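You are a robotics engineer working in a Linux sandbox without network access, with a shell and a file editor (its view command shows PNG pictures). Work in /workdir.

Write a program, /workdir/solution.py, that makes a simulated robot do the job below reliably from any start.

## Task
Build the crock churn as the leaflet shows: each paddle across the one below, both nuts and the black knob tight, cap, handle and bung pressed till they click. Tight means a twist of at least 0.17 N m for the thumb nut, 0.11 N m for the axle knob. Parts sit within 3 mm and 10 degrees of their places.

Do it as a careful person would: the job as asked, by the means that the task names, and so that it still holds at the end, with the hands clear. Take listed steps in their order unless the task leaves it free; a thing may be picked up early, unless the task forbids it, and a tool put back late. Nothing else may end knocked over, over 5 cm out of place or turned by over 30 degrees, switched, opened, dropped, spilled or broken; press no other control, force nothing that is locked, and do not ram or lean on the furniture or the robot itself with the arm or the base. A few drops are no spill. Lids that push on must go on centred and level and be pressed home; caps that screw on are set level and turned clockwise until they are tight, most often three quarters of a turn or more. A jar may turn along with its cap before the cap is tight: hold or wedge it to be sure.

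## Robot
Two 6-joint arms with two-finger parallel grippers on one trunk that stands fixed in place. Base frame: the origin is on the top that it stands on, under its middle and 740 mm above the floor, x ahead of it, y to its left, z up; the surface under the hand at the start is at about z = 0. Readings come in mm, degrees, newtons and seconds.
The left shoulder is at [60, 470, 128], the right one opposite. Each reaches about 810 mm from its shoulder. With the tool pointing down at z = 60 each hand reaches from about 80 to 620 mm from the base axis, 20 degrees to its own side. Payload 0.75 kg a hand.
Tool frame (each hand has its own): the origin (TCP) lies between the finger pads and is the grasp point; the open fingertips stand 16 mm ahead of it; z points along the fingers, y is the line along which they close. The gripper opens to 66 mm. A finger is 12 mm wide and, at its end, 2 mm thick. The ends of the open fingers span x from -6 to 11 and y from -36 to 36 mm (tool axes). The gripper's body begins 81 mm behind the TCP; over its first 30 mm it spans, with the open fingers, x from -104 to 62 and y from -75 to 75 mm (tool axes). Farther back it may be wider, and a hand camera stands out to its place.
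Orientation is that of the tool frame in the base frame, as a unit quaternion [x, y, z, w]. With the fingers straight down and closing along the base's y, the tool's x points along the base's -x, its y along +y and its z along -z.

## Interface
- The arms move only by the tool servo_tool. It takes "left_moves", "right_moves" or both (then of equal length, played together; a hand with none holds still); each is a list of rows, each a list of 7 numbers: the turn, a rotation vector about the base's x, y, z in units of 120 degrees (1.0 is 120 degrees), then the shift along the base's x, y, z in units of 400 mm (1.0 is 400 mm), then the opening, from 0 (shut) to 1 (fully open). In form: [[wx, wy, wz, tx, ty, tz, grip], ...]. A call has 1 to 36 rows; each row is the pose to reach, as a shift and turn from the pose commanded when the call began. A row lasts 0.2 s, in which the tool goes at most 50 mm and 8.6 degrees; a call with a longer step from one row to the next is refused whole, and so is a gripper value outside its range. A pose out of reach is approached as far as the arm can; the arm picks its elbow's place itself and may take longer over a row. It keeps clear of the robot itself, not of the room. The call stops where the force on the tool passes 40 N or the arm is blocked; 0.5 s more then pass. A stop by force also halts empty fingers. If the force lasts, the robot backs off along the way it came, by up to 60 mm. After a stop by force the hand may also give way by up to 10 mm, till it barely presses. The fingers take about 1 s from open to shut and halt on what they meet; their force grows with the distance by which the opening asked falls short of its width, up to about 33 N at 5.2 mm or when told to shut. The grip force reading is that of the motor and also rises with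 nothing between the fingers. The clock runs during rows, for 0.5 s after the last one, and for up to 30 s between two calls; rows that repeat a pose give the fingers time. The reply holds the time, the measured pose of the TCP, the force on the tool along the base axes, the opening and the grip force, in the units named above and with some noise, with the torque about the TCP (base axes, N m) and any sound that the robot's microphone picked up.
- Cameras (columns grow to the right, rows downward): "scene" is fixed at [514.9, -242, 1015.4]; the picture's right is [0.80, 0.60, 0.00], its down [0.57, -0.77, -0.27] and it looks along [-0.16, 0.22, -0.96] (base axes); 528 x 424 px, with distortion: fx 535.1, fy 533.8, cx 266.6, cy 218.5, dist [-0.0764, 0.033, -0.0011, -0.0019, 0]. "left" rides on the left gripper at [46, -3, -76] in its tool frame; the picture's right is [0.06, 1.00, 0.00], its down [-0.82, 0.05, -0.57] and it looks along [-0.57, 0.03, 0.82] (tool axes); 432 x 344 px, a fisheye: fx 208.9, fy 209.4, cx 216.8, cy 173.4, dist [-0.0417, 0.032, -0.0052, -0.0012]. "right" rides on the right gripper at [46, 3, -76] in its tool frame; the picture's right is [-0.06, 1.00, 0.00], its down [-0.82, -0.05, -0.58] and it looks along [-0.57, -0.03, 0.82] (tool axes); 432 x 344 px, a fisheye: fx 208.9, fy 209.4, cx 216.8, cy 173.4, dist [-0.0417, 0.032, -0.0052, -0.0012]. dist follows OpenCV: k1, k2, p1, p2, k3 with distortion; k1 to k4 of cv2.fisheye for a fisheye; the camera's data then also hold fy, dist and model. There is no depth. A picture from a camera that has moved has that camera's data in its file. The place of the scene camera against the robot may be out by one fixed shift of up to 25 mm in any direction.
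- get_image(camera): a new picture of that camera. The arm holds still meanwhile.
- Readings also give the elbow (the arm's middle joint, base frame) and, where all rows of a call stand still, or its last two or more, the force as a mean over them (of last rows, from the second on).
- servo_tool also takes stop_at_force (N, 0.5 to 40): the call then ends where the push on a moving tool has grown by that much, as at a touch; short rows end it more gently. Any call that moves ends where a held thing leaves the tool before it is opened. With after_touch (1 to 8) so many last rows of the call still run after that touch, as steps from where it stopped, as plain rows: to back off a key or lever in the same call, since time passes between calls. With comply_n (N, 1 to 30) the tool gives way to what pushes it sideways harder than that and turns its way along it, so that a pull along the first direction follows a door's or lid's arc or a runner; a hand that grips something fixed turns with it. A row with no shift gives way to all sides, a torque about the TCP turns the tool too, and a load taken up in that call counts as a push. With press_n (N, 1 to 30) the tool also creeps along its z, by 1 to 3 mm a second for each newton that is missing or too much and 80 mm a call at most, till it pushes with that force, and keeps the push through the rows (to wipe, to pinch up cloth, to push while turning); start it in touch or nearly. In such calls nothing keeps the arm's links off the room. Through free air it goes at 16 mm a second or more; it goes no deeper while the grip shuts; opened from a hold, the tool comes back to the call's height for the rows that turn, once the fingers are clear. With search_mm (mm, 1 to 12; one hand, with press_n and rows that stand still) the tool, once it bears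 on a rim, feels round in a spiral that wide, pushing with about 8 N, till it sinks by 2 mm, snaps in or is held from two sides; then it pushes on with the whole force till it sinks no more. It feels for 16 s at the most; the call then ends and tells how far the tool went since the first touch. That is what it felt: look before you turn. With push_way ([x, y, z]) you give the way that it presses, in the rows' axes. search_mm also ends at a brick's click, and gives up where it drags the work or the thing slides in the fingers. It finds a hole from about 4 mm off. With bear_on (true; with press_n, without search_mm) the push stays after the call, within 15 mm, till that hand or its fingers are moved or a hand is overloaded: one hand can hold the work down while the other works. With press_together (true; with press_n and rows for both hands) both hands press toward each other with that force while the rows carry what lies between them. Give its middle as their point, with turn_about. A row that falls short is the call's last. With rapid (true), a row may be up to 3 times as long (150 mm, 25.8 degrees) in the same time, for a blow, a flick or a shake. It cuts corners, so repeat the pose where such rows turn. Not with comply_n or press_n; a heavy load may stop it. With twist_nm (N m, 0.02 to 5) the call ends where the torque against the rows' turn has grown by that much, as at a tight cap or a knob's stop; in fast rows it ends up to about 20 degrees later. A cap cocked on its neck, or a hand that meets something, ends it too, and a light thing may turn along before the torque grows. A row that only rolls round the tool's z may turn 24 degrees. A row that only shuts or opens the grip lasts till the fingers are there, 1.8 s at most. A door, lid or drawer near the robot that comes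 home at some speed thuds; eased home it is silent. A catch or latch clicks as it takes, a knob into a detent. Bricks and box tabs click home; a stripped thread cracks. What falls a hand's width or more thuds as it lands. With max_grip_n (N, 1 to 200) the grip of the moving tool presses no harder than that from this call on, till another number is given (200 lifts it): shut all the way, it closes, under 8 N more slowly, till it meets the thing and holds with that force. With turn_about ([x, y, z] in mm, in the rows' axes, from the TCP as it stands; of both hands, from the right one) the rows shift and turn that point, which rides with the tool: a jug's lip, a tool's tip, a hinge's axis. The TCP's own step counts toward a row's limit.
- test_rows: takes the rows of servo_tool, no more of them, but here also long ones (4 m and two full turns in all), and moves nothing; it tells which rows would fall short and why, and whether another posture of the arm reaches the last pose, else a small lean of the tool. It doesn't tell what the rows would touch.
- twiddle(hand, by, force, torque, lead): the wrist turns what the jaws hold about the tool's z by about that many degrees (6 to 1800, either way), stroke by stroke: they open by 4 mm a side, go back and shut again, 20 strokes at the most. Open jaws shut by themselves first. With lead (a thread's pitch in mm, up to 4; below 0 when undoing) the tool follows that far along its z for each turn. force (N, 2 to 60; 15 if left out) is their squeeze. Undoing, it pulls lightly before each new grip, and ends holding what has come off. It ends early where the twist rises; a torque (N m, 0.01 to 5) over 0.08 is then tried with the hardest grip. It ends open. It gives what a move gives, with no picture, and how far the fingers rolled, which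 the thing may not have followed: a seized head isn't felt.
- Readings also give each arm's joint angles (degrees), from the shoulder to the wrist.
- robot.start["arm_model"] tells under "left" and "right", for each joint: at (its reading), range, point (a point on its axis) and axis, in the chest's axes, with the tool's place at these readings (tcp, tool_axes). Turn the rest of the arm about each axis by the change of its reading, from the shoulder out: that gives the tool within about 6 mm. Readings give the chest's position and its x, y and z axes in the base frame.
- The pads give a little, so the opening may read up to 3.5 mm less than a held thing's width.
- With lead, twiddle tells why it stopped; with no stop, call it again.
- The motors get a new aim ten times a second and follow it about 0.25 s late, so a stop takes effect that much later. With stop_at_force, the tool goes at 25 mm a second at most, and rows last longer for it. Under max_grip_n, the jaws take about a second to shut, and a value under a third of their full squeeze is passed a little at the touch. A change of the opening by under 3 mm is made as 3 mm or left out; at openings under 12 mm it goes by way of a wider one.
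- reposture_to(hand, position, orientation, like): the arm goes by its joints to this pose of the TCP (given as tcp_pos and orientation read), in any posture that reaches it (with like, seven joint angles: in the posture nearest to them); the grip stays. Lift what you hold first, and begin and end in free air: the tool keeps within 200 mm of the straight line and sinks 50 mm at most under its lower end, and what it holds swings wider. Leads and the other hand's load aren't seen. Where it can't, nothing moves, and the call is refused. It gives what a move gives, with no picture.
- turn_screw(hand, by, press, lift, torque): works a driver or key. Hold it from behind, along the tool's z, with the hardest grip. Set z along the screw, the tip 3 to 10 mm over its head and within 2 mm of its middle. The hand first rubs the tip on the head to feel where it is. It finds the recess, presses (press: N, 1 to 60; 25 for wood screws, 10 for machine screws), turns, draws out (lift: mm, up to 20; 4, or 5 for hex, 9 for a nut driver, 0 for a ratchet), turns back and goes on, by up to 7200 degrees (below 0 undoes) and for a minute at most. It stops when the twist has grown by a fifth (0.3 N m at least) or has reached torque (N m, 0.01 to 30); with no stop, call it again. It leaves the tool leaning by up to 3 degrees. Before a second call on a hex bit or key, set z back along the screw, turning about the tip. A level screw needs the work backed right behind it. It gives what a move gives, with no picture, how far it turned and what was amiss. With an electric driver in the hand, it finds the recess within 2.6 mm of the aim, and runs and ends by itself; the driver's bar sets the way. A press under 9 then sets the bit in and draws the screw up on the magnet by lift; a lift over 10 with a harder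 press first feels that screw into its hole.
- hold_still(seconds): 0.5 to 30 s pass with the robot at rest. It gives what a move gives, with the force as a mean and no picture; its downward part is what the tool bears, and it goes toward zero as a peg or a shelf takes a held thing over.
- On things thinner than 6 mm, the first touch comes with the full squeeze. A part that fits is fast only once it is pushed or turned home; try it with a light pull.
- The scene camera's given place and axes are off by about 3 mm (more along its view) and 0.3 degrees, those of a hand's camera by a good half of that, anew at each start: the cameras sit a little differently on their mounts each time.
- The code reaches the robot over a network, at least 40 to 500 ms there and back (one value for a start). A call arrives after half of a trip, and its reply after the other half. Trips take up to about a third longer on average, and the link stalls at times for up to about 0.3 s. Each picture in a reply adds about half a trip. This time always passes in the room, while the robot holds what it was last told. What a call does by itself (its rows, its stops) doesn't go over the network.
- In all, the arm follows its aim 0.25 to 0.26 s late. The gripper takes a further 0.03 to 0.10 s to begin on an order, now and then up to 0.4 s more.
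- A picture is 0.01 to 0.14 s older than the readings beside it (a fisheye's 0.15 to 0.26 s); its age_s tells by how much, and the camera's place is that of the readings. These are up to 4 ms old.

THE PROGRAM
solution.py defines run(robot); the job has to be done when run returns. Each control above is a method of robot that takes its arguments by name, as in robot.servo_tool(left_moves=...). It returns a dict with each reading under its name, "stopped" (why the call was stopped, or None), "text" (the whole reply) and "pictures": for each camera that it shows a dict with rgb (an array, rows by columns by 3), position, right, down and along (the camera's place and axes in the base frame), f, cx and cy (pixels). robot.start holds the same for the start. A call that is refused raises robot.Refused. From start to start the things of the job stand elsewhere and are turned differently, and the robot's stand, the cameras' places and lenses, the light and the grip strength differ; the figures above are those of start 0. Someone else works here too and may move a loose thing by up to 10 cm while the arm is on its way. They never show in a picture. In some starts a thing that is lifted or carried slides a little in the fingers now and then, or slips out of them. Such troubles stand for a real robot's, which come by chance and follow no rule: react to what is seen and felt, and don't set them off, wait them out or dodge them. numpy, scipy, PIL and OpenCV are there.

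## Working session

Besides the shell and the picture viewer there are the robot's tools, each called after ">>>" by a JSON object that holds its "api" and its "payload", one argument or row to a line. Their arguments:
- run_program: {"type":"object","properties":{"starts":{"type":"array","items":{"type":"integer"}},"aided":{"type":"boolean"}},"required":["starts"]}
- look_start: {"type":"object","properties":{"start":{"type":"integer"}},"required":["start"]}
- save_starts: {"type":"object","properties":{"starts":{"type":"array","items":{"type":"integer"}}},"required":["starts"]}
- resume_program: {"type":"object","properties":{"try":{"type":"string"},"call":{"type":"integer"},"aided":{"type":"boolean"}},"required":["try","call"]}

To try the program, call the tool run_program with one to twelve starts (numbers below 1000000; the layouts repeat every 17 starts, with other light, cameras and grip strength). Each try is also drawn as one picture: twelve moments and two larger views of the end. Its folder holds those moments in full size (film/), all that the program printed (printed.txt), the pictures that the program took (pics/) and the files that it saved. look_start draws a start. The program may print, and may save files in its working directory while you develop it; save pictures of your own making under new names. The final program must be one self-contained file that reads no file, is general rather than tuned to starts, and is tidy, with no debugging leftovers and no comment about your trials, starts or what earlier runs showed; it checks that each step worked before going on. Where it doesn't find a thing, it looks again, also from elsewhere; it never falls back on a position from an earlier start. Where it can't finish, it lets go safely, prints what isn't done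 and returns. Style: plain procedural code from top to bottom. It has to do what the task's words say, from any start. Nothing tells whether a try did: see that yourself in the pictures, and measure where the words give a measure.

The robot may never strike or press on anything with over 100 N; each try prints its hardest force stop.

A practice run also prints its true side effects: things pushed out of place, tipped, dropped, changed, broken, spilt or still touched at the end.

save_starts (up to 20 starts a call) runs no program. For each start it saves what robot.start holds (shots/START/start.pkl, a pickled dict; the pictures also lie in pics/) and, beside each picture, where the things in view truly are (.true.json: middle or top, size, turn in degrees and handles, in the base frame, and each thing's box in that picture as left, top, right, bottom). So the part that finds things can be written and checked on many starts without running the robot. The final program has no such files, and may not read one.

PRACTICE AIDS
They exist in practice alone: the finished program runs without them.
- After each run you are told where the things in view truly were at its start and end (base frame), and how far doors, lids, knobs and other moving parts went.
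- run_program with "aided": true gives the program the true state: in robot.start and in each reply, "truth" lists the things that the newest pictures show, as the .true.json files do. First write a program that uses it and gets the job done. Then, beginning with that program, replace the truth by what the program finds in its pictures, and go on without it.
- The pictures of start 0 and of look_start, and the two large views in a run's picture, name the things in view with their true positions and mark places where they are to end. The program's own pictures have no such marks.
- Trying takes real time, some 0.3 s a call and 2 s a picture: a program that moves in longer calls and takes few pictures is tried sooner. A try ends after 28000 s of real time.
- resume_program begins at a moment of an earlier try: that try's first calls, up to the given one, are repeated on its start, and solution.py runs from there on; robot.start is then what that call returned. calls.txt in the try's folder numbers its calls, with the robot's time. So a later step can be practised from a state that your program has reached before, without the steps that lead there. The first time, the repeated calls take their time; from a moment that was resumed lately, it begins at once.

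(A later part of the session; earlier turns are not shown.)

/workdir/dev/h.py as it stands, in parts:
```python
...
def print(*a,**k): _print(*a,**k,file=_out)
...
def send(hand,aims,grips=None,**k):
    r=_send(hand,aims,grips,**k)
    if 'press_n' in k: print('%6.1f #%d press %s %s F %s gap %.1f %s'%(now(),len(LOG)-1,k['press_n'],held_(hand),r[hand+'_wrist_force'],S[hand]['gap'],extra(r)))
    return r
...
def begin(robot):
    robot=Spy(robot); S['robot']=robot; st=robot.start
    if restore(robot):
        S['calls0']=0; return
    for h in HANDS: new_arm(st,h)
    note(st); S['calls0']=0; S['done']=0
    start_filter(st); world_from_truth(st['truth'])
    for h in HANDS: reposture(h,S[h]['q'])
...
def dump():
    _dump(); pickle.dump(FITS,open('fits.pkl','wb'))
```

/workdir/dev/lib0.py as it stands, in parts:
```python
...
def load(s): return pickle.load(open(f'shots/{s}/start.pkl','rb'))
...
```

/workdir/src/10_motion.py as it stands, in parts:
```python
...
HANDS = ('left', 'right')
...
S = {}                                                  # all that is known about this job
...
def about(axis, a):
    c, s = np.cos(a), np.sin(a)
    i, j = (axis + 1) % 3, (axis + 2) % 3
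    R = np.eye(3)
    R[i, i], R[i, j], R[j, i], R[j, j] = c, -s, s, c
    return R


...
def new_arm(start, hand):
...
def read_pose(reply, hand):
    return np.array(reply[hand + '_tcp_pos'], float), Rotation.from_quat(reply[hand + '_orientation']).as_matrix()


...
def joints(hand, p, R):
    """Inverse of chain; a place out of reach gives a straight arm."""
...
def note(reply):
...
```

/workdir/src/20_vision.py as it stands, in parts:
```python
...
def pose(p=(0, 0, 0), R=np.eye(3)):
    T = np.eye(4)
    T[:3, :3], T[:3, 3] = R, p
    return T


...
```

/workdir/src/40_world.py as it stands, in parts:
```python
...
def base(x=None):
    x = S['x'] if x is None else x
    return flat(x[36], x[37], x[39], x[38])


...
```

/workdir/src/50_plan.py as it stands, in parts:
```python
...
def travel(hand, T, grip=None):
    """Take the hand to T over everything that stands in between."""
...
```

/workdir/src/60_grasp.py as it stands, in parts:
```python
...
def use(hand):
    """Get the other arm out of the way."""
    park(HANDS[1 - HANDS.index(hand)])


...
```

>>> {"api": "run_program", "payload": {
  "starts": [0,1],
  "aided": true
}}

```text
start 0: the program ran to its end; ended at 139 s after 105 calls; force stops 0; side effects: none; picture: runs/018_start0/film.png
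truly, at the start (base frame, mm): churn crock middle [290.0, 31.0, 62.0], turned 46.0 degrees; dasher shaft middle [355.0, 170.0, 64.0], turned 46.0 degrees; churn paddle middle [139.0, -247.0, 17.0], turned 46.0 degrees; churn paddle middle [226.0, -158.0, 17.0], turned 46.0 degrees; churn paddle middle [183.0, -290.0, 17.0], turned 46.0 degrees; churn paddle middle [270.0, -201.0, 17.0], turned 46.0 degrees; gear plate middle [101.0, -121.0, 42.0], turned 46.0 degrees; brass pinion middle [441.0, 86.0, 16.0], turned 46.0 degrees; crank wheel middle [456.0, 246.0, 21.0], turned 46.0 degrees; thumb nut middle [491.0, 38.0, 16.0], turned 46.0 degrees; thumb nut middle [535.0, 82.0, 16.0], turned 46.0 degrees; shaft cap middle [484.0, 131.0, 17.0], turned 46.0 degrees; axle knob middle [578.0, 127.0, 16.0], turned 46.0 degrees; crank handle middle [620.0, 171.0, 35.0], turned 46.0 degrees; cork bung middle [549.0, 198.0, 21.0], turned 46.0 degrees; crock churn leaflet middle [169.0, 226.0, 133.0], turned 45.0 degrees
truly, at the end (base frame, mm): churn crock middle [290.0, 31.0, 62.0], turned 46.0 degrees; dasher shaft middle [355.0, 170.0, 64.0], turned 46.0 degrees; churn paddle middle [139.0, -247.0, 17.0], turned 46.0 degrees; churn paddle middle [226.0, -158.0, 17.0], turned 46.0 degrees; churn paddle middle [183.0, -290.0, 17.0], turned 46.0 degrees; churn paddle middle [270.0, -201.0, 17.0], turned 46.0 degrees; gear plate middle [101.0, -121.0, 42.0], turned 46.0 degrees; brass pinion middle [441.0, 86.0, 16.0], turned 46.0 degrees; crank wheel middle [456.0, 246.0, 21.0], turned 46.0 degrees; thumb nut middle [491.0, 38.0, 16.0], turned 46.0 degrees; thumb nut middle [535.0, 82.0, 16.0], turned 46.0 degrees; shaft cap middle [484.0, 131.0, 17.0], turned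 46.0 degrees; axle knob middle [578.0, 127.0, 16.0], turned 46.0 degrees; crank handle middle [620.0, 171.0, 35.0], turned 46.0 degrees; cork bung middle [549.0, 198.0, 21.0], turned 46.0 degrees; crock churn board middle [319.0, 3.0, 13.0], turned 46.0 degrees

start 1: the program crashed; ended at 14 s after 7 calls; force stops 0; side effects: none; picture: runs/018_start1/film.png
truly, at the start (base frame, mm): churn crock middle [322.0, -60.0, 62.0], turned 135.0 degrees; dasher shaft middle [184.0, 7.0, 64.0], turned 135.0 degrees; churn paddle middle [598.0, -216.0, 17.0], turned 135.0 degrees; churn paddle middle [509.0, -127.0, 17.0], turned 135.0 degrees; churn paddle middle [641.0, -172.0, 17.0], turned 135.0 degrees; churn paddle middle [553.0, -83.0, 17.0], turned 135.0 degrees; gear plate middle [470.0, -251.0, 42.0], turned 135.0 degrees; brass pinion middle [269.0, 92.0, 16.0], turned 135.0 degrees; crank wheel middle [110.0, 110.0, 21.0], turned 135.0 degrees; thumb nut middle [318.0, 141.0, 16.0], turned 135.0 degrees; thumb nut middle [274.0, 185.0, 16.0], turned 135.0 degrees; shaft cap middle [225.0, 136.0, 17.0], turned 135.0 degrees; axle knob middle [230.0, 230.0, 16.0], turned 135.0 degrees; crank handle middle [187.0, 272.0, 35.0], turned 135.0 degrees; cork bung middle [159.0, 202.0, 21.0], turned 135.0 degrees; crock churn leaflet middle [162.0, -227.0, 133.0], turned 136.0 degrees
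truly, at the end (base frame, mm): churn crock middle [322.0, -60.0, 62.0], turned 135.0 degrees; dasher shaft middle [184.0, 7.0, 64.0], turned 135.0 degrees; churn paddle middle [598.0, -216.0, 17.0], turned 135.0 degrees; churn paddle middle [509.0, -127.0, 17.0], turned 135.0 degrees; churn paddle middle [641.0, -172.0, 17.0], turned 135.0 degrees; churn paddle middle [553.0, -83.0, 17.0], turned 135.0 degrees; gear plate middle [470.0, -251.0, 42.0], turned 135.0 degrees; brass pinion middle [269.0, 92.0, 16.0], turned 135.0 degrees; crank wheel middle [110.0, 110.0, 21.0], turned 135.0 degrees; thumb nut middle [318.0, 141.0, 16.0], turned 135.0 degrees; thumb nut middle [274.0, 185.0, 16.0], turned 135.0 degrees; shaft cap middle [225.0, 136.0, 17.0], turned 135.0 degrees; axle knob middle [230.0, 230.0, 16.0], turned 135.0 degrees; crank handle middle [187.0, 272.0, 35.0], turned 135.0 degrees; cork bung middle [159.0, 202.0, 21.0], turned 135.0 degrees; crock churn board middle [350.0, -32.0, 13.0], turned 135.0 degrees
Traceback (most recent call last):
  File "solution.py", line 1310, in run
    T=pose(base()[:3,3]+(0,0,170),about(2,1.)@about(0,np.pi)); travel(h,T)
                                                               ~~~~~~^^^^^
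  File "solution.py", line 1245, in g
    r=f(*a,**k)
  File "solution.py", line 738, in travel
    raise Trouble('the %s arm was stopped on its way' % hand)
<run_path>.Trouble: the right arm was stopped on its way
```

```bash
cd /workdir && cat runs/018_start0/trace.txt; cat runs/018_start1/trace.txt; tail -3 runs/018_start1/calls.txt | cut -c1-600
```

```text
   6.4 #4 travel left miss [-0.9 -0.2 -3.7]
  16.8 #7 travel right miss [ -0.8  -0.7 -11.7]
hold lead [-0.01  1.   -0.13 -0.01 -0.44 -0.02] q [ 0.   -0.01  0.    0.18  0.02  0.07] t 17.9
hold lead [ 0.01 -0.18 -2.48 -0.04  0.88 -0.01] q [-0.02  1.17  2.34  0.2  -1.3   0.07] t 19.1
hold lead [ 0.01 -0.18 -2.48 -0.04  0.88 -0.01] q [-0.02  1.17  2.34  0.2  -1.3   0.07] t 20.2
still lead [ 0.01  0.04 -2.07 -0.04  0.68 -0.02] q [-0.01  0.96  1.93  0.2  -1.11  0.07] t 21.9
still lead [ 0.02  0.25 -1.64 -0.04  0.47 -0.01] q [-0.02  0.75  1.51  0.2  -0.9   0.06] t 23.5
still lead [ 0.01  0.61 -0.94 -0.04  0.13 -0.01] q [-0.02  0.39  0.81  0.2  -0.56  0.07] t 25.2
still lead [ 0.01  0.3  -1.58 -0.04  0.46 -0.01] q [-0.02  0.7   1.45  0.2  -0.89  0.07] t 26.9
still lead [ 0.02 -0.09 -2.42 -0.04  0.91 -0.  ] q [-0.03  1.09  2.29  0.2  -1.34  0.06] t 28.5
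pitch+.1 lead [ 0.02  1.06 -0.13 -0.01 -0.28  0.  ] q [-0.02 -0.07  0.    0.18 -0.04  0.05] t 29.4
pitch+.1 lead [ 0.02  1.06 -0.13 -0.01 -0.18  0.  ] q [-0.02 -0.07  0.    0.18 -0.04  0.05] t 30.2
pitch+.1 lead [ 0.02 -0.18 -2.66 -0.01  1.19  0.01] q [-0.03  1.18  2.52  0.18 -1.32  0.04] t 31.1
pitch+.1 lead [ 0.03 -0.61 -3.47 -0.09  1.59 -0.01] q [-0.03  1.61  3.34  0.25 -1.61  0.07] t 31.9
pitch+.1 lead [ 0.05  0.52 -1.24 -0.16  0.49 -0.02] q [-0.06  0.48  1.1   0.33 -0.41  0.07] t 32.8
pitch+.1 lead [ 0.06 -0.45 -3.19 -0.16  1.58 -0.01] q [-0.07  1.45  3.06  0.32 -1.4   0.06] t 33.7
pitch+.1 lead [ 0.05 -0.74 -6.23 -0.05  3.21  0.07] q [-0.05  1.74  6.1   0.22 -2.93 -0.02] t 34.5
pitch+.1 lead [-0.01 -1.97 -6.22  0.06  2.99  0.01] q [ 0.    2.97  6.09  0.1  -2.61  0.05] t 35.4
pitch+.1 lead [ 0.02 -1.41 -4.89  0.06  2.32  0.03] q [-0.02  2.41  4.76  0.1  -1.84  0.02] t 36.4
pitch+.1 lead [ 0.05 -1.49 -5.06 -0.01  2.42  0.04] q [-0.05  2.49  4.93  0.17 -1.85  0.02] t 37.2
pitch-.1 lead [ 0.05 -1.49 -5.06 -0.01  2.32  0.04] q [-0.05  2.49  4.93  0.17 -1.85  0.02] t 38.1
pitch-.1 lead [ 0.04 -0.63 -3.5  -0.08  1.42  0.06] q [-0.05  1.63  3.37  0.25 -1.05 -0.  ] t 38.9
pitch-.1 lead [ 0.03  0.95 -0.13 -0.03 -0.22  0.01] q [-0.04  0.05  0.    0.2   0.49  0.04] t 39.8
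pitch-.1 lead [ 0.03  0.98 -0.13 -0.04 -0.29  0.01] q [-0.04  0.02  0.    0.2   0.46  0.05] t 40.7
pitch-.1 lead [ 0.04  0.98 -0.13 -0.03 -0.38  0.02] q [-0.05  0.02  0.    0.2   0.46  0.04] t 41.5
pitch-.1 lead [ 0.04 -0.41 -2.98  0.21  1.08  0.01] q [-0.04  1.41  2.84 -0.05 -1.11  0.04] t 42.4
pitch-.1 lead [ 0.01 -0.69 -3.53  0.29  1.35  0.02] q [-0.02  1.69  3.39 -0.12 -1.48  0.04] t 43.2
pitch-.1 lead [ 0.04  0.99 -0.13  0.19 -0.39  0.02] q [-0.05  0.    0.   -0.03  0.17  0.04] t 44.1
pitch-.1 lead [ 0.04  1.   -0.13  0.19 -0.49  0.01] q [-0.05  0.    0.   -0.03  0.16  0.04] t 45.0
pitch-.1 lead [ 0.05 -0.37 -2.86  0.16  0.93  0.  ] q [-0.05  1.37  2.73  0.   -1.36  0.05] t 45.8
pitch.6slow lead [-0.    0.09 -2.28  0.24  0.93 -0.02] q [-0.    0.9   2.14 -0.07 -0.76  0.07] t 47.8
  hold lead [ 0.02  1.09 -0.13  0.14 -0.15 -0.03] q [-0.03 -0.09  0.    0.02  0.32  0.08] t 48.9
pitch.6slow lead [ 0.01 -1.3  -5.58  0.14  2.31 -0.05] q [-0.02  2.3   5.45  0.03 -2.74  0.1 ] t 50.8
  hold lead [ 0.01 -1.16 -5.27  0.14  2.14 -0.05] q [-0.02  2.16  5.14  0.03 -2.56  0.1 ] t 52.0
pitch.6slow lead [ 0.03  0.96 -0.13  0.04 -0.21 -0.06] q [-0.04  0.04  0.    0.13  0.38  0.11] t 53.8
  hold lead [ 0.03  0.84 -0.37  0.04 -0.1  -0.06] q [-0.04  0.16  0.24  0.13  0.27  0.12] t 55.0
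pitch.6slow lead [-0.02  0.97 -0.13  0.06 -0.39 -0.1 ] q [ 0.02  0.03  0.    0.1  -0.04  0.16] t 56.8
  hold lead [-0.03  0.98 -0.13  0.06 -0.38 -0.11] q [ 0.02  0.02  0.    0.1  -0.05  0.16] t 58.0
pitch.6slow lead [ 0.   -0.69 -4.29  0.09  1.97  0.09] q [-0.01  1.69  4.15  0.07 -1.79 -0.03] t 60.0
  hold lead [ 0.02  0.28 -2.6   0.02  1.16  0.02] q [-0.02  0.72  2.46  0.15 -0.99  0.04] t 61.2
pitch.6slow lead [ 0.01 -0.1  -2.41  0.06  0.81 -0.07] q [-0.02  1.1   2.27  0.1  -1.24  0.12] t 63.1
  hold lead [ 0.01 -0.1  -2.41  0.06  0.81 -0.07] q [-0.02  1.1   2.27  0.1  -1.24  0.12] t 64.2
pitch.6step lead [ 0.03 -0.72 -4.49  0.06  2.31 -0.05] q [-0.04  1.71  4.36  0.1  -2.14  0.11] t 65.1
  hold lead [ 0.06 -0.36 -3.83 -0.01  1.91 -0.05] q [-0.06  1.36  3.7   0.17 -1.74  0.11] t 66.2
pitch.6step lead [ 0.05  0.05 -2.12  0.06  0.67 -0.04] q [-0.05  0.95  1.98  0.1  -1.1   0.09] t 67.1
  hold lead [ 0.05  0.05 -2.12  0.06  0.67 -0.04] q [-0.05  0.95  1.98  0.1  -1.1   0.09] t 68.2
pitch.6step lead [ 0.02  0.04 -2.15  0.04  0.89  0.03] q [-0.02  0.95  2.01  0.12 -0.72  0.03] t 69.1
  hold lead [ 0.04  1.06 -0.13 -0.03 -0.2   0.02] q [-0.04 -0.06  0.    0.2   0.38  0.04] t 70.2
pitch.6step lead [ 0.06 -0.43 -3.03 -0.09  0.92  0.02] q [-0.06  1.43  2.9   0.25 -1.35  0.04] t 71.1
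  hold lead [ 0.05 -0.1  -2.38 -0.09  0.6   0.01] q [-0.06  1.1   2.24  0.25 -1.03  0.04] t 72.3
pitch.6step lead [ 0.    0.42 -2.37 -0.06  0.98  0.03] q [-0.01  0.58  2.24  0.22 -0.81  0.03] t 73.2
  hold lead [ 0.03  0.2  -3.23 -0.03  1.46  0.07] q [-0.04  0.79  3.09  0.2  -1.29 -0.01] t 74.4
pitch.6step lead [ 0.02  0.01 -2.43  0.01  0.69 -0.09] q [-0.02  0.99  2.29  0.15 -1.12  0.14] t 75.2
  hold lead [ 0.02  1.14 -0.13  0.01 -0.47 -0.08] q [-0.03 -0.14  0.    0.15  0.05  0.14] t 76.4
pitch.6step+5 lead [ 0.03 -0.19 -3.41 -0.03  1.83  0.01] q [-0.04  1.18  3.28  0.2  -1.66  0.04] t 78.3
pitch.6step+5 lead [ 0.04 -0.45 -3.21 -0.09  1.09  0.  ] q [-0.05  1.45  3.07  0.25 -1.51  0.05] t 80.1
pitch.6step+5 lead [ 0.   -0.   -2.39  0.04  1.08  0.01] q [-0.01  1.    2.25  0.13 -0.91  0.04] t 82.0
pitch.6step+5 lead [ 0.05 -0.28 -5.16 -0.13  2.38  0.05] q [-0.05  1.28  5.03  0.29 -2.81  0.  ] t 83.8
pitch.6step+5 lead [ 0.06 -1.39 -5.99 -0.13  2.69  0.06] q [-0.06  2.39  5.85  0.29 -2.52 -0.  ] t 85.7
pitch.6step+5 lead [ 0.   -1.9  -6.79  0.09  3.23  0.02] q [-0.01  2.9   6.65  0.08 -3.66  0.03] t 87.6
twist.6step lead [-0.01 -2.46 -9.55  0.25  4.89  0.03] q [ 0.    3.45  9.42  0.51 -5.32  0.03] t 88.4
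twist.6step lead [ 0.04 -2.47 -7.13 -0.28  3.12  0.09] q [-0.05  3.47  7.    0.44 -3.55 -0.04] t 89.4
twist.6step lead [ 0.05 -1.38 -4.97  0.22  2.12  0.06] q [-0.06  2.37  4.83  0.54 -2.55 -0.01] t 90.5
twist.6step lead [ 0.02 -1.4  -4.92 -0.26  2.4   0.08] q [-0.03  2.39  4.78  0.42 -2.82 -0.02] t 91.3
twist.6step lead [ 0.05 -0.93 -4.02  0.32  2.13  0.09] q [-0.05  1.92  3.89  0.45 -2.56 -0.03] t 92.2
twist.6step lead [ 0.04 -0.88 -3.94 -0.26  1.93  0.09] q [-0.05  1.88  3.81  0.42 -2.36 -0.04] t 93.0
dip fast lead [ 0.   -2.3  -9.68 -0.02  5.02  0.04] q [-0.01  0.8   9.54  0.19 -5.44  0.01] t 94.3
dip fast lead [ 0.05  1.66 -0.13 -0.08 -0.45  0.01] q [-0.06 -0.66  0.    0.25  0.03  0.04] t 95.6
dip fast lead [ 0.04 -0.25 -2.17  0.05  0.8   0.1 ] q [-0.04 -1.25  2.04  0.12 -1.22 -0.05] t 96.8
dip fast lead [ 0.01  1.53 -2.42  0.12  0.99  0.11] q [-0.02 -0.54  2.28  0.04 -1.42 -0.05] t 98.1
dip fast lead [ 0.05 -2.44 -9.59 -0.04  4.95  0.08] q [-0.05  0.94  9.46  0.21 -5.38 -0.02] t 99.3
dip fast lead [ 0.02 -0.42 -5.09  0.14  2.13 -0.04] q [-0.03  1.42  4.96  0.03 -2.56  0.09] t 100.6
dip slow lead [ 0.02 -1.05 -4.32  0.02  1.73  0.08] q [-0.03 -0.45  4.19  0.14 -2.16 -0.03] t 103.9
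dip slow lead [ 0.05  2.6  -0.13  0.04 -0.32 -0.04] q [-0.06 -1.6   0.    0.12 -0.11  0.09] t 106.9
dip slow lead [ 0.01  0.54 -1.21  0.02  0.22  0.07] q [-0.01 -2.04  1.08  0.14 -0.64 -0.01] t 110.0
dip slow lead [ 0.07  2.11 -0.13 -0.13 -0.25  0.06] q [-0.07 -1.12  0.    0.29 -0.17 -0.01] t 113.1
dip slow lead [ 0.   -2.01 -6.73 -0.    3.34  0.05] q [-0.01  0.51  6.59  0.17 -3.77  0.  ] t 116.1
dip slow lead [ 0.02  2.35 -0.13  0.04  0.    0.09] q [-0.03 -1.35  0.    0.12 -0.43 -0.03] t 119.2
bend+.15 lead [ 0.05  2.3   0.02 -0.03 -0.14  0.08] q [-0.05 -1.3   0.    0.19 -0.29 -0.03] t 120.0
bend+.15 lead [ 0.06  2.3   0.17 -0.   -0.3   0.11] q [-0.06 -1.3   0.    0.17 -0.13 -0.05] t 120.9
bend+.15 lead [ 0.03 -2.34 -9.28 -0.01  4.67  0.08] q [-0.04  3.33  9.6   0.17 -5.1  -0.02] t 121.9
bend+.15 lead [ 0.07 -0.53 -2.97 -0.03  1.04  0.05] q [-0.08  1.53  3.43  0.2  -1.47  0.  ] t 122.7
bend+.15 lead [ 0.04 -0.13 -2.    0.04  0.71  0.05] q [-0.05  1.13  2.61  0.12 -1.14  0.  ] t 123.6
bend+.15 lead [ 0.01  0.25 -1.37  0.09  0.29  0.1 ] q [-0.02  0.75  2.13  0.07 -0.71 -0.04] t 124.5
bend+.15 lead [ 0.01 -0.32 -2.53  0.12  0.87  0.11] q [-0.02  1.32  3.44  0.05 -1.29 -0.05] t 125.3
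bend+.15 lead [ 0.05 -0.24 -2.49  0.02  1.13  0.11] q [-0.06  1.24  3.56  0.15 -1.56 -0.05] t 126.2
bend+.15 lead [ 0.01 -0.51 -4.07  0.09  2.11  0.09] q [-0.02  1.5   5.28  0.07 -2.54 -0.04] t 127.0
bend+.15 lead [ 0.03  0.52 -1.04  0.05  0.02  0.1 ] q [-0.03  0.48  2.41  0.12 -0.44 -0.04] t 127.9
bend+.15 lead [ 0.03  0.41 -1.32  0.05  0.33  0.1 ] q [-0.04  0.58  2.83  0.12 -0.76 -0.05] t 128.8
bend+.15 lead [ 0.03  0.1  -4.29  0.02  2.15  0.08] q [-0.03  0.9   5.95  0.14 -2.58 -0.03] t 129.8
az+.1 lead [ 0.12 -0.16 -5.04  0.12  2.58  0.11] q [-0.02  1.16  6.71  0.04 -3.01 -0.05] t 130.7
az+.1 lead [ 0.25 -0.51 -4.62  0.    2.04  0.1 ] q [-0.05  1.51  6.29  0.16 -2.46 -0.04] t 131.6
az+.1 lead [ 0.32 -0.2  -2.5   0.07  0.89 -0.06] q [-0.03  1.2   4.16  0.1  -1.31  0.12] t 132.7
az+.1 lead [ 0.37  0.24 -1.54  0.07  0.37  0.05] q [ 0.02  0.76  3.21  0.1  -0.8   0.01] t 133.6
az+.1 lead [ 0.3   1.85  1.67  0.06 -1.23 -0.03] q [ 0.2  -0.85  0.    0.1   0.8   0.08] t 134.4
az+.1 lead [ 0.25  1.06  0.07  0.16 -0.49  0.01] q [ 0.35 -0.06  1.6   0.01  0.07  0.04] t 135.3
az+.1 lead [ 0.29  0.3  -1.46  0.15  0.28 -0.05] q [ 0.41  0.69  3.12  0.01 -0.71  0.11] t 136.2
az+.1 lead [ 0.32  0.51 -1.05  0.15  0.08 -0.01] q [ 0.47  0.49  2.72  0.01 -0.51  0.07] t 137.0
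az+.1 lead [ 0.26  0.67 -0.78  0.14 -0.02 -0.18] q [ 0.63  0.33  2.45  0.02 -0.4   0.24] t 138.2
az+.1 lead [ 0.26  1.85  1.67  0.14 -1.29 -0.12] q [ 0.73 -0.86  0.    0.02  0.87  0.17] t 139.0
   5.7 #4 travel left miss [ 2.   0.9 -3.9]
5 9.1 s servo_tool
6 12.4 s servo_tool
7 14.0 s servo_tool
```

```bash
cd /workdir && cat > /tmp/m2.py <<'E'
exec(open('/workdir/dev/env.py').read())
for run in ('017_start0','017_start2','018_start0'):
  L=pickle.load(open(f'/workdir/runs/{run}/log.pkl','rb'))
  st=L[0][2]
  for h in HANDS:
    new_arm(st,h)
    R=[o for n,k,o in L if 'left_tcp_pos' in o]
    Q=np.degrees([joints(h,*read_pose(o,h)) for o in R]); A=np.array([o[h+'_joint angles'] for o in R])[:,[0,1,3,4,5,6]]
    ok=Q[:,2]>35
    if np.ptp(Q[:,0])<5 or ok.sum()<20: continue
    out=[]
    for j in range(6):
        b=np.polyfit(A[ok,j],Q[ok,j],1); out.append('%.4f %.2f (%.2f)'%(*b,(Q[ok,j]-np.polyval(b,A[ok,j])).std()))
    print(run,h,S[h]['links'],S[h]['shoulder'].round(1)); print('   ',' | '.join(out))
    idle=[i for i in range(1,len(R)) if np.abs(A[i]-A[i-1]).max()<.25]
    print('    still: dA',(A[idle]-A[np.array(idle)-1]).std(0),'dQ',(Q[idle]-Q[np.array(idle)-1]).std(0), 'dp',np.std([read_pose(R[i],h)[0]-read_pose(R[i-1],h)[0] for i in idle],0))
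L=pickle.load(open(f'/workdir/runs/018_start0/log.pkl','rb'))
for n,k,o in L[8:75]: print(o['right_joint angles'],o['right_tcp_pos'],np.round(o['right_orientation'],3))
print(L[0][2]['arm_model']['right'])
E
python /tmp/m2.py | cut -c1-700
```

```text
017_start0 left (305.8598535277227, 300.0606272072362, 199.7562014056134) [ 60.  469.9 128. ]
    -0.9995 -0.03 (0.03) | -0.9990 78.79 (0.04) | 0.9976 -10.99 (0.06) | -1.0053 0.03 (0.05) | 1.0024 -0.21 (0.08) | -1.0001 -0.05 (0.06)
    still: dA [0.02 0.02 0.03 0.06 0.06 0.02] dQ [0.02 0.03 0.05 0.07 0.07 0.05] dp [0.22 0.24 0.2 ]
017_start0 right (305.8875120040045, 300.01874941409915, 199.74368575752274) [  60.  -470.1  128. ]
    1.0006 -0.04 (0.03) | -1.0001 78.77 (0.04) | 1.0010 -11.29 (0.05) | 1.0473 -0.02 (0.06) | 0.9994 0.02 (0.06) | 1.0001 0.04 (0.05)
    still: dA [0.01 0.01 0.02 0.02 0.03 0.02] dQ [0.01 0.02 0.03 0.03 0.04 0.02] dp [0.12 0.1  0.12]
017_start2 left (305.93360390777605, 299.95159609510335, 199.75172089371344) [ 60.  469.8 128. ]
    -1.0004 0.03 (0.05) | -0.9996 78.81 (0.06) | 0.9986 -11.05 (0.08) | -1.1236 0.02 (0.08) | 0.9998 -0.06 (0.05) | -1.0008 -0.00 (0.07)
    still: dA [0.01 0.02 0.01 0.02 0.03 0.02] dQ [0.01 0.01 0.02 0.02 0.03 0.03] dp [0.08 0.07 0.05]
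017_start2 right (305.89733571902843, 299.9615642044827, 199.74105737178826) [  60.  -470.2  128. ]
    0.9995 0.04 (0.04) | -1.0014 78.79 (0.05) | 1.0020 -11.41 (0.08) | 1.0032 0.00 (0.07) | 0.9997 -0.01 (0.09) | 1.0000 0.07 (0.07)
    still: dA [0.03 0.03 0.04 0.08 0.08 0.03] dQ [0.03 0.08 0.15 0.09 0.13 0.06] dp [0.32 0.33 0.2 ]
018_start0 left (305.8598535277227, 300.0606272072362, 199.7562014056134) [ 60.  469.9 128. ]
    -1.0007 0.02 (0.04) | -0.9995 78.78 (0.02) | 0.9985 -11.09 (0.03) | -0.7905 0.02 (0.04) | 0.9974 0.27 (0.04) | -1.0011 -0.03 (0.02)
    still: dA [0.01 0.01 0.01 0.01 0.01 0.01] dQ [0.01 0.01 0.01 0.02 0.02 0.01] dp [0.01 0.02 0.03]
[65.4, 54.5, 0.0, 13.1, 0.0, 114.0, -172.1] [288.8, 30.8, 168.4] [ 0.88  0.48 -0.01  0.01]
[65.4, 54.5, 0.0, 13.0, 0.0, 114.0, -172.1] [288.9, 30.8, 168.4] [ 0.88  0.48 -0.01  0.01]
[65.4, 54.6, 0.0, 13.0, 0.0, 114.0, -172.1] [288.9, 30.8, 168.4] [ 0.88  0.48 -0.01  0.01]
[65.4, 54.6, 0.0, 13.0, 0.0, 114.0, -172.1] [288.9, 30.9, 168.3] [ 0.88  0.48 -0.01  0.01]
[65.4, 54.6, 0.0, 12.9, 0.0, 114.0, -172.1] [289.0, 30.9, 168.3] [ 0.88  0.48 -0.01  0.01]
[65.4, 54.6, 0.0, 12.9, 0.0, 114.0, -172.1] [289.0, 31.0, 168.2] [ 0.88  0.48 -0.01  0.01]
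[65.4, 54.7, 0.0, 12.9, 0.0, 114.0, -172.1] [289.0, 31.0, 168.1] [ 0.88  0.48 -0.01  0.01]
[65.4, 54.7, 0.0, 12.9, 0.0, 114.1, -172.1] [289.1, 31.0, 167.8] [ 0.88  0.48 -0.01  0.01]
[65.4, 54.5, 0.0, 13.2, 0.0, 113.9, -172.1] [289.0, 30.7, 167.7] [ 0.88  0.48 -0.01  0.01]
[65.4, 54.5, 0.0, 13.2, 0.0, 113.9, -172.1] [289.0, 30.7, 167.7] [ 0.88  0.48 -0.01  0.01]
[65.4, 54.4, 0.0, 13.4, 0.0, 113.9, -172.1] [289.0, 30.5, 167.6] [ 0.88  0.48 -0.01  0.01]
[65.4, 54.1, 0.0, 14.0, 0.0, 113.7, -172.1] [288.6, 30.1, 167.8] [ 0.88  0.48 -0.01  0.01]
[65.4, 54.1, 0.0, 14.0, 0.0, 113.7, -172.1] [288.6, 30.1, 167.7] [ 0.88  0.48 -0.01  0.01]
[65.4, 54.0, 0.0, 14.3, 0.0, 113.6, -172.1] [288.6, 29.9, 167.6] [ 0.88  0.48 -0.01  0.01]
[65.4, 53.1, 0.0, 18.4, 0.0, 111.5, -172.1] [288.8, 29.9, 155.7] [ 0.88  0.48 -0.02  0.02]
[65.4, 52.7, 0.0, 16.8, 0.0, 112.7, -172.1] [287.9, 28.3, 167.6] [ 0.88  0.48 -0.01  0.01]
[65.4, 52.8, 0.0, 16.4, 0.0, 113.0, -172.1] [288.1, 28.1, 168.7] [ 0.88  0.48 -0.01  0.01]
[65.4, 52.8, 0.0, 16.4, 0.0, 113.1, -172.1] [288.0, 27.8, 168.6] [ 0.88  0.48 -0.02  0.01]
[65.4, 52.8, 0.0, 16.4, 0.0, 113.1, -172.1] [288.0, 27.8, 168.6] [ 0.88  0.48 -0.02  0.01]
[65.4, 53.1, 0.0, 16.1, 0.0, 113.2, -172.1] [287.9, 28.2, 167.9] [ 0.88  0.48 -0.02  0.01]
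[65.4, 54.2, 0.0, 13.7, 0.0, 114.1, -172.1] [288.3, 28.9, 168.9] [ 0.88  0.48 -0.01  0.01]
[65.4, 54.2, 0.0, 13.7, 0.0, 114.1, -172.1] [288.3, 29.0, 168.6] [ 0.88  0.48 -0.01  0.01]
[65.4, 54.2, 0.0, 13.7, 0.0, 114.1, -172.1] [288.4, 29.0, 168.6] [ 0.88  0.48 -0.01  0.01]
[65.4, 54.0, 0.0, 14.2, -0.2, 113.8, -172.1] [289.2, 28.9, 168.3] [ 0.88  0.48 -0.01  0.01]
[65.4, 54.0, 0.0, 14.2, -0.2, 113.7, -172.1] [289.3, 29.1, 168.3] [ 0.88  0.48 -0.01  0.01]
[65.4, 54.3, 0.0, 13.4, -0.2, 114.0, -172.1] [289.5, 29.6, 168.4] [ 0.88  0.48 -0.01  0.01]
[65.4, 54.4, 0.0, 13.4, -0.2, 114.0, -172.1] [289.5, 29.7, 168.4] [ 0.88  0.48 -0.01  0.01]
[65.4, 54.4, 0.0, 13.4, -0.2, 113.9, -172.1] [289.6, 29.9, 168.4] [ 0.88  0.48 -0.01  0.01]
[65.4, 54.1, 0.0, 14.3, -0.2, 113.8, -172.1] [289.0, 29.2, 166.8] [ 0.88  0.48 -0.01  0.01]
[65.4, 54.1, 0.0, 14.0, -0.2, 113.9, -172.1] [289.0, 29.4, 167.5] [ 0.88  0.48 -0.01  0.01]
[65.4, 52.9, 0.0, 17.1, -0.1, 112.1, -172.1] [289.1, 29.9, 164.2] [ 0.88  0.48 -0.01  0.01]
[65.4, 52.9, 0.0, 17.0, -0.1, 112.1, -172.1] [289.1, 29.9, 164.4] [ 0.88  0.48 -0.01  0.01]
[65.4, 54.3, 0.0, 13.4, -0.1, 114.3, -172.1] [288.7, 29.3, 168.8] [ 0.88  0.48 -0.01  0.01]
[65.4, 54.4, 0.0, 13.1, -0.1, 114.4, -172.1] [288.6, 29.1, 168.8] [ 0.88  0.48 -0.01  0.01]
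[65.4, 55.0, 0.0, 11.9, -0.1, 114.6, -172.1] [288.9, 30.8, 168.7] [ 0.88  0.48 -0.01  0.01]
[65.4, 55.1, 0.0, 11.9, 0.0, 114.6, -172.1] [288.9, 30.9, 168.6] [ 0.88  0.48 -0.01  0.01]
[65.4, 53.6, 0.0, 15.6, -0.1, 113.1, -172.1] [288.6, 29.3, 164.7] [ 0.88  0.48 -0.02  0.01]
[65.4, 53.6, 0.0, 15.9, -0.1, 112.9, -172.1] [288.7, 29.8, 163.5] [ 0.88  0.48 -0.02  0.01]
[65.4, 53.9, 0.0, 14.3, -0.1, 113.3, -172.1] [289.2, 30.6, 168.0] [ 0.88  0.48 -0.01  0.01]
[65.4, 54.0, 0.0, 14.2, -0.1, 113.4, -172.1] [289.2, 30.6, 168.0] [ 0.88  0.48 -0.01  0.01]
[65.4, 53.7, 0.0, 15.8, -0.1, 112.8, -172.1] [289.1, 30.0, 163.9] [ 0.88  0.48 -0.01  0.01]
[65.4, 53.6, 0.0, 15.8, -0.1, 112.8, -172.1] [289.1, 29.9, 163.7] [ 0.88  0.48 -0.02  0.01]
[65.4, 54.2, 0.0, 13.8, -0.1, 113.6, -172.1] [289.5, 30.5, 168.0] [ 0.88  0.48 -0.01  0.01]
[65.4, 54.2, 0.0, 13.8, -0.1, 113.6, -172.1] [289.5, 30.5, 168.0] [ 0.88  0.48 -0.01  0.01]
[65.4, 53.8, 0.0, 14.6, 0.0, 113.6, -172.1] [288.6, 29.4, 167.9] [ 0.88  0.48 -0.01  0.01]
[65.4, 53.8, 0.0, 14.6, 0.0, 113.6, -172.1] [288.5, 29.3, 167.8] [ 0.88  0.48 -0.01  0.01]
[65.4, 54.4, 0.0, 13.4, 0.0, 114.0, -172.1] [288.8, 29.9, 168.2] [ 0.88  0.48 -0.01  0.01]
[65.4, 54.4, 0.0, 13.3, 0.0, 114.0, -172.1] [288.8, 30.0, 168.2] [ 0.88  0.48 -0.01  0.01]
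[65.4, 53.7, 0.0, 15.8, 0.0, 112.9, -172.1] [288.3, 29.8, 163.2] [ 0.88  0.48 -0.02  0.01]
[65.4, 53.7, 0.0, 16.3, 0.0, 112.7, -172.1] [288.7, 29.8, 161.2] [ 0.88  0.48 -0.02  0.01]
[65.4, 54.1, 0.0, 14.1, 0.0, 113.6, -172.1] [288.9, 30.3, 166.9] [ 0.88  0.48 -0.01  0.01]
[65.4, 54.2, 0.0, 14.1, 0.0, 113.6, -172.1] [289.0, 30.4, 167.0] [ 0.88  0.48 -0.01  0.01]
[65.4, 53.7, 0.0, 15.6, 0.0, 112.8, -172.1] [289.0, 30.5, 164.0] [ 0.88  0.48 -0.01  0.01]
[65.4, 54.4, 0.0, 13.6, 0.0, 113.8, -172.1] [288.8, 30.2, 167.5] [ 0.88  0.48 -0.01  0.01]
[65.4, 53.9, 0.0, 14.6, 0.0, 113.5, -172.1] [288.6, 29.7, 167.2] [ 0.88  0.48 -0.01  0.01]
[65.4, 53.5, 0.0, 17.5, 0.0, 111.5, -172.1] [289.3, 31.5, 156.4] [ 0.88  0.48 -0.02  0.01]
[65.4, 52.2, 0.0, 18.9, 0.0, 111.5, -172.1] [288.1, 28.7, 163.2] [ 0.88  0.48 -0.02  0.01]
[65.4, 52.2, 0.0, 18.6, 0.0, 111.0, -172.1] [289.2, 30.7, 164.1] [ 0.88  0.48 -0.01  0.01]
[65.4, 51.7, 0.0, 21.1, 0.4, 109.5, -172.2] [288.0, 31.7, 155.8] [ 0.88  0.48 -0.02  0.01]
[65.4, 51.7, 0.0, 18.9, 0.3, 111.1, -172.2] [287.9, 29.8, 167.9] [ 0.88  0.48 -0.01  0.01]
[65.4, 52.5, 0.0, 17.2, 0.3, 111.8, -172.2] [288.1, 30.7, 167.9] [ 0.88  0.48 -0.01  0.01]
[65.4, 53.0, 0.0, 16.1, 0.3, 112.1, -172.2] [288.6, 31.6, 168.3] [ 0.88  0.48 -0.01  0.01]
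[65.4, 53.0, 0.0, 16.1, 0.3, 111.9, -172.2] [289.1, 32.3, 168.1] [ 0.88  0.48 -0.01  0.  ]
[65.4, 53.0, 0.0, 16.1, 0.3, 112.1, -172.2] [288.9, 31.8, 168.1] [ 0.88  0.48 -0.01  0.01]
[65.4, 54.4, 0.0, 21.2, 0.0, 109.3, -172.2] [289.4, 32.0, 129.6] [ 0.88  0.48 -0.04  0.03]
[65.4, 54.3, 0.0, 14.8, 0.0, 113.2, -172.2] [289.2, 30.8, 162.0] [ 0.88  0.48 -0.02  0.01]
[65.4, 55.7, 0.0, 15.3, -0.1, 112.7, -172.2] [290.0, 31.9, 146.5] [ 0.88  0.48 -0.03  0.02]
{'at': [50.27, 7.27, 0.0, 76.87, 0.06, 97.07, 49.88], 'range': [[-175.0, 175.0], [-104.0, 70.0], [0.0, 0.0], [2.0, 178.0], [-175.0, 175.0], [-105.0, 126.0], [-175.0, 175.0]], 'point': [[60.0, -470.0, -48.0], [60.0, -470.0, 0.0], [60.0, -470.0, 0.0], [122.0, -395.4, 290.1], [249.2, -242.4, 310.5], [312.8, -165.9, 320.7], [311.3, -167.5, 216.0]], 'axis': [[0.0, 0.0, 1.0], [-0.769, 0.6392, 0.0], [0.0, 0.0, 0.0], [-0.769, 0.6392, 0.0], [0.6359, 0.765, 0.1021], [-0.7691, 0.6392, 0.001], [-0.0142, -0.0156, -0.9998]], 'slides': [False, False, False, False, False, False, False], 'tcp': [310.0, -169.0, 121.0], 'tool_axes': [[-0.9999, -0.006, 0.0135], [-0.0062, 0.9999, -0.0155], [-0.0134, -0.0156, -0.
```

```bash
cd /workdir && cat > /tmp/m2.py <<'E'
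exec(open('/workdir/dev/env.py').read())
out=pickle.load(open('/tmp/w.pkl','rb'))
Ls={r:pickle.load(open(f'/workdir/runs/{r}/log.pkl','rb')) for r in set(o.get('run') for o in out) if r}
def prev(L,c):
    c-=1
    while 'left_tcp_pos' not in L[c][2]: c-=1
    return L[c][2]
for o in out:
    if 'run' in o:
        L=Ls[o['run']]; h=o['h']; sg=np.array([-1,-1,1,-1,1,-1]) if h=='left' else np.array([1,-1,1,1,1,1])
        o['dA']=(np.array(L[o['c']][2][h+'_joint angles'])-prev(L,o['c'])[h+'_joint angles'])[[0,1,3,4,5,6]]*sg
for kind in ('wrist','dip'):
  for lo,hi in ((0,30),(30,40),(40,55),(55,75),(75,140)):
    W=[o for o in out if o['kind']==kind and lo<np.degrees(o['q'][2])<hi and (kind=='wrist' or not o['held'])]
    if W: print(kind,lo,hi,len(W),'dq',np.std([o['dq'] for o in W],0),'dA',np.std([o['dA'] for o in W],0),'diff',np.std([o['dA']-o['dq'] for o in W],0))
for o in out:
    if o.get('run')=='017_start0' and o['c'] in (51,52,53,54,74,75,76,77,78,151,152,153,154,155,845,846,847,848,849,854,855,856,857,858): print(o['c'],'bend %.0f'%np.degrees(o['q'][2]),o['A'][[0,3,-1],4].round(2),o['dq'][1:5],o['dA'][1:5])
E
python /tmp/m2.py | cut -c1-700
```

```text
wrist 0 30 14 dq [0.02 0.09 0.51 0.31 0.56 0.05] dA [0.04 0.05 0.42 0.32 0.57 0.03] diff [0.03 0.09 0.17 0.07 0.14 0.05]
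wrist 30 40 47 dq [0.04 0.1  0.38 0.74 0.46 0.5 ] dA [0.03 0.06 0.35 0.71 0.46 0.5 ] diff [0.03 0.09 0.14 0.08 0.14 0.07]
wrist 40 55 77 dq [0.04 0.06 0.17 0.2  0.4  0.12] dA [0.04 0.04 0.13 0.2  0.4  0.1 ] diff [0.05 0.06 0.12 0.08 0.11 0.08]
wrist 55 75 224 dq [0.03 0.06 0.15 0.25 0.39 0.41] dA [0.03 0.04 0.11 0.25 0.38 0.39] diff [0.04 0.07 0.11 0.08 0.12 0.08]
wrist 75 140 71 dq [0.06 0.05 0.1  0.31 0.35 0.19] dA [0.04 0.04 0.08 0.3  0.33 0.16] diff [0.06 0.05 0.06 0.09 0.09 0.12]
dip 0 30 1 dq [0. 0. 0. 0. 0. 0.] dA [0. 0. 0. 0. 0. 0.] diff [0. 0. 0. 0. 0. 0.]
dip 30 40 1 dq [0. 0. 0. 0. 0. 0.] dA [0. 0. 0. 0. 0. 0.] diff [0. 0. 0. 0. 0. 0.]
dip 40 55 2 dq [0.02 0.48 0.15 0.02 0.1  0.06] dA [0.   0.45 0.05 0.1  0.15 0.  ] diff [0.02 0.03 0.1  0.08 0.05 0.06]
dip 55 75 24 dq [0.03 0.96 0.16 0.14 0.27 0.08] dA [0.04 0.96 0.14 0.14 0.22 0.05] diff [0.03 0.07 0.11 0.07 0.11 0.1 ]
dip 75 140 16 dq [0.09 0.91 0.12 0.2  0.25 0.21] dA [0.05 0.93 0.11 0.18 0.22 0.15] diff [0.07 0.04 0.05 0.1  0.06 0.14]
51 bend 25 [ 0.84 -0.38 -0.13] [-0.16 -0.2   0.47 -0.71] [-0.1 -0.1  0.4 -0.7]
52 bend 25 [0.   0.67 0.44] [0.1  0.21 0.06 0.97] [-0.1 -0.1  0.1  1.1]
53 bend 25 [ 0.   -0.62 -0.48] [-0.08  0.13 -0.27 -1.  ] [-0.   0.2 -0.2 -1. ]
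54 bend 26 [-0.66  0.18  0.06] [ 0.06  0.68  0.17 -0.18] [-0.   0.5  0.1  0. ]
74 bend 27 [ 0. -0.  0.] [-0.07 -0.3  -0.57  0.39] [-0.  -0.1 -0.6  0.2]
75 bend 27 [0.73 0.09 0.14] [ 0.07 -0.22 -0.25  0.08] [-0.  -0.2 -0.2  0.1]
76 bend 27 [ 0.  0. -0.] [ 0.18  0.73  0.13 -0.34] [ 0.1  0.4  0.1 -0.1]
77 bend 27 [ 0.18 -0.46 -0.42] [-0.03 -0.68  0.22  0.41] [-0.  -0.5  0.3  0.3]
78 bend 27 [1.1  0.14 0.29] [-0.01  0.16 -0.36 -0.26] [-0.   0.2 -0.4 -0.3]
151 bend 36 [-0.54  0.13  0.07] [ 0.41  0.68 -0.47 -0.35] [ 0.3  0.5 -0.6 -0.2]
152 bend 36 [ 0. -0.  0.] [-0.12 -0.49  0.03  0.83] [ 0.1 -0.2  0.1  0.5]
153 bend 36 [ 0.62 -0.23 -0.12] [ 0.04 -0.03 -0.12 -0.04] [-0.   0.  -0.1  0. ]
154 bend 36 [ 0.76 -0.09  0.02] [ 0.07 -0.27  0.19 -0.25] [-0.  -0.4  0.1 -0.1]
155 bend 36 [-0.42  0.45  0.33] [0.06 0.48 0.18 0.49] [0.1 0.5 0.2 0.4]
845 bend 69 [0.   0.76 0.6 ] [ 0.03  0.12 -0.49  0.68] [-0.   0.2 -0.7  0.6]
846 bend 69 [ 0.49 -0.46 -0.31] [ 0.05  0.08 -0.01 -0.44] [-0.   0.  -0.  -0.4]
847 bend 69 [0. 0. 0.] [ 0.08  0.12  0.32 -0.11] [0.1 0.1 0.4 0. ]
848 bend 69 [0. 0. 0.] [-0.05 -0.09 -0.22  0.18] [-0.   0.  -0.2  0.1]
849 bend 69 [-0.  0. -0.] [ 0.12  0.44  0.02 -0.58] [ 0.1  0.4 -0.1 -0.5]
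854 bend 72 [-2.2  -2.2  -2.05] [ 1.05  1.59 -0.11 -1.93] [ 1.   1.5 -0.1 -1.9]
855 bend 72 [ 0.7  -0.27 -0.11] [ 0.04  0.04 -0.57 -0.62] [-0.   0.  -0.6 -0.5]
856 bend 72 [-0.65  0.28  0.14] [-0.07  0.02 -0.15 -0.05] [-0.   0.1 -0.1 -0.1]
857 bend 72 [-0.8   0.12 -0.02] [0.07 0.14 0.11 0.4 ] [-0.   0.   0.1  0.5]
858 bend 72 [ 0.46 -0.45 -0.31] [-0.04 -0.12  0.28 -0.58] [-0.1  0.   0.3 -0.7]
```

```bash
cd /workdir && cat > dev/e13.py <<'E'
def run(robot):
    begin(robot)
    h='left' if S['x'][37]>0 else 'right'; arm=S[h]; use(h)
    T=pose(base()[:3,3]+(0,0,135),about(2,np.arctan2(*(base()[:3,3]-arm['shoulder'])[1::-1])+np.pi+.7)@about(0,np.pi)); travel(h,T)
    print(np.degrees(arm['q']))
    sg=np.array([-1,-1,1,-1,1,-1]) if h=='left' else np.array([1,-1,1,1,1,1]); A=lambda r:np.array(r[h+'_joint angles'])[[0,1,3,4,5,6]]*sg
    A0=A(S['reply']); p0=read_pose(S['reply'],h)[0]
    def rep(tag,r): print('%-10s'%tag,'aim',np.degrees(arm['aim']-a0).round(2)[:5],'A',(A(r)-A0).round(1)[:5]+0,'p',(read_pose(r,h)[0]-p0).round(1))
    q0=arm['q'].copy(); a0=arm['aim'].copy(); e=np.radians(np.eye(6))
    for i in range(2): rep('hold',note(S['robot'].hold_still(seconds=.5)))
    for i in range(3): rep('still',send(h,[a0]*5))
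    for i in range(8): rep('pitch+.1',send(h,[arm['aim']+.1*e[4]]))
    for i in range(8): rep('pitch-.1',send(h,[arm['aim']-.1*e[4]]))
    for i in range(4): rep('p.6slow',send(h,[a0+.6*e[4]*(f if i%2==0 else 1-f) for f in np.linspace(0,1,7)[1:]])); rep('  hold',note(S['robot'].hold_still(seconds=.5)))
    for i in range(4): rep('p.6step',send(h,[a0+.6*e[4]*(i%2==0)])); rep('  hold',note(S['robot'].hold_still(seconds=.5)))
    for i in range(4): rep('p.6step+5',send(h,[a0+.6*e[4]*(i%2==0)]*6))
    for i in range(4): rep('tw.6step',send(h,[a0+.6*e[3]*(i%2==0)]))
    for i in range(6): rep('up fast',send(h,[a0+2.5*e[1]*(f if i%2==0 else 1-f) for f in np.linspace(0,1,4)[1:]]))
    for i in range(6): rep('up slow',send(h,[a0+2.5*e[1]*(f if i%2==0 else 1-f) for f in np.linspace(0,1,13)[1:]]))
    for i in range(8): rep('bend-.15',send(h,[arm['aim']-.15*e[2]]))
    for i in range(8): rep('az+.1',send(h,[arm['aim']+.1*e[0]]))
    dump()
E
./mk e13
```

```text
(no output)
```

>>> {"api": "run_program", "payload": {
  "starts": [0,1],
  "aided": true
}}

```text
start 0: the program ran to its end; ended at 100 s after 78 calls; force stops 0; side effects: none; picture: runs/019_start0/film.png
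truly, at the start (base frame, mm): churn crock middle [290.0, 31.0, 62.0], turned 46.0 degrees; dasher shaft middle [355.0, 170.0, 64.0], turned 46.0 degrees; churn paddle middle [139.0, -247.0, 17.0], turned 46.0 degrees; churn paddle middle [226.0, -158.0, 17.0], turned 46.0 degrees; churn paddle middle [183.0, -290.0, 17.0], turned 46.0 degrees; churn paddle middle [270.0, -201.0, 17.0], turned 46.0 degrees; gear plate middle [101.0, -121.0, 42.0], turned 46.0 degrees; brass pinion middle [441.0, 86.0, 16.0], turned 46.0 degrees; crank wheel middle [456.0, 246.0, 21.0], turned 46.0 degrees; thumb nut middle [491.0, 38.0, 16.0], turned 46.0 degrees; thumb nut middle [535.0, 82.0, 16.0], turned 46.0 degrees; shaft cap middle [484.0, 131.0, 17.0], turned 46.0 degrees; axle knob middle [578.0, 127.0, 16.0], turned 46.0 degrees; crank handle middle [620.0, 171.0, 35.0], turned 46.0 degrees; cork bung middle [549.0, 198.0, 21.0], turned 46.0 degrees; crock churn leaflet middle [169.0, 226.0, 133.0], turned 45.0 degrees
truly, at the end (base frame, mm): churn crock middle [290.0, 31.0, 62.0], turned 46.0 degrees; dasher shaft middle [355.0, 170.0, 64.0], turned 46.0 degrees; churn paddle middle [139.0, -247.0, 17.0], turned 46.0 degrees; churn paddle middle [226.0, -158.0, 17.0], turned 46.0 degrees; churn paddle middle [183.0, -290.0, 17.0], turned 46.0 degrees; churn paddle middle [270.0, -201.0, 17.0], turned 46.0 degrees; gear plate middle [101.0, -121.0, 42.0], turned 46.0 degrees; brass pinion middle [441.0, 86.0, 16.0], turned 46.0 degrees; crank wheel middle [456.0, 246.0, 21.0], turned 46.0 degrees; thumb nut middle [491.0, 38.0, 16.0], turned 46.0 degrees; thumb nut middle [535.0, 82.0, 16.0], turned 46.0 degrees; shaft cap middle [484.0, 131.0, 17.0], turned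 46.0 degrees; axle knob middle [578.0, 127.0, 16.0], turned 46.0 degrees; crank handle middle [620.0, 171.0, 35.0], turned 46.0 degrees; cork bung middle [549.0, 198.0, 21.0], turned 46.0 degrees; crock churn board middle [319.0, 3.0, 13.0], turned 46.0 degrees

start 1: the program ran to its end; ended at 95 s after 79 calls; force stops 0; side effects: none; picture: runs/019_start1/film.png
truly, at the start (base frame, mm): churn crock middle [322.0, -60.0, 62.0], turned 135.0 degrees; dasher shaft middle [184.0, 7.0, 64.0], turned 135.0 degrees; churn paddle middle [598.0, -216.0, 17.0], turned 135.0 degrees; churn paddle middle [509.0, -127.0, 17.0], turned 135.0 degrees; churn paddle middle [641.0, -172.0, 17.0], turned 135.0 degrees; churn paddle middle [553.0, -83.0, 17.0], turned 135.0 degrees; gear plate middle [470.0, -251.0, 42.0], turned 135.0 degrees; brass pinion middle [269.0, 92.0, 16.0], turned 135.0 degrees; crank wheel middle [110.0, 110.0, 21.0], turned 135.0 degrees; thumb nut middle [318.0, 141.0, 16.0], turned 135.0 degrees; thumb nut middle [274.0, 185.0, 16.0], turned 135.0 degrees; shaft cap middle [225.0, 136.0, 17.0], turned 135.0 degrees; axle knob middle [230.0, 230.0, 16.0], turned 135.0 degrees; crank handle middle [187.0, 272.0, 35.0], turned 135.0 degrees; cork bung middle [159.0, 202.0, 21.0], turned 135.0 degrees; crock churn leaflet middle [162.0, -227.0, 133.0], turned 136.0 degrees
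truly, at the end (base frame, mm): churn crock middle [322.0, -60.0, 62.0], turned 135.0 degrees; dasher shaft middle [184.0, 7.0, 64.0], turned 135.0 degrees; churn paddle middle [598.0, -216.0, 17.0], turned 135.0 degrees; churn paddle middle [509.0, -127.0, 17.0], turned 135.0 degrees; churn paddle middle [641.0, -172.0, 17.0], turned 135.0 degrees; churn paddle middle [553.0, -83.0, 17.0], turned 135.0 degrees; gear plate middle [470.0, -251.0, 42.0], turned 135.0 degrees; brass pinion middle [269.0, 92.0, 16.0], turned 135.0 degrees; crank wheel middle [110.0, 110.0, 21.0], turned 135.0 degrees; thumb nut middle [318.0, 141.0, 16.0], turned 135.0 degrees; thumb nut middle [274.0, 185.0, 16.0], turned 135.0 degrees; shaft cap middle [225.0, 136.0, 17.0], turned 135.0 degrees; axle knob middle [230.0, 230.0, 16.0], turned 135.0 degrees; crank handle middle [187.0, 272.0, 35.0], turned 135.0 degrees; cork bung middle [159.0, 202.0, 21.0], turned 135.0 degrees; crock churn board middle [350.0, -32.0, 13.0], turned 135.0 degrees
```

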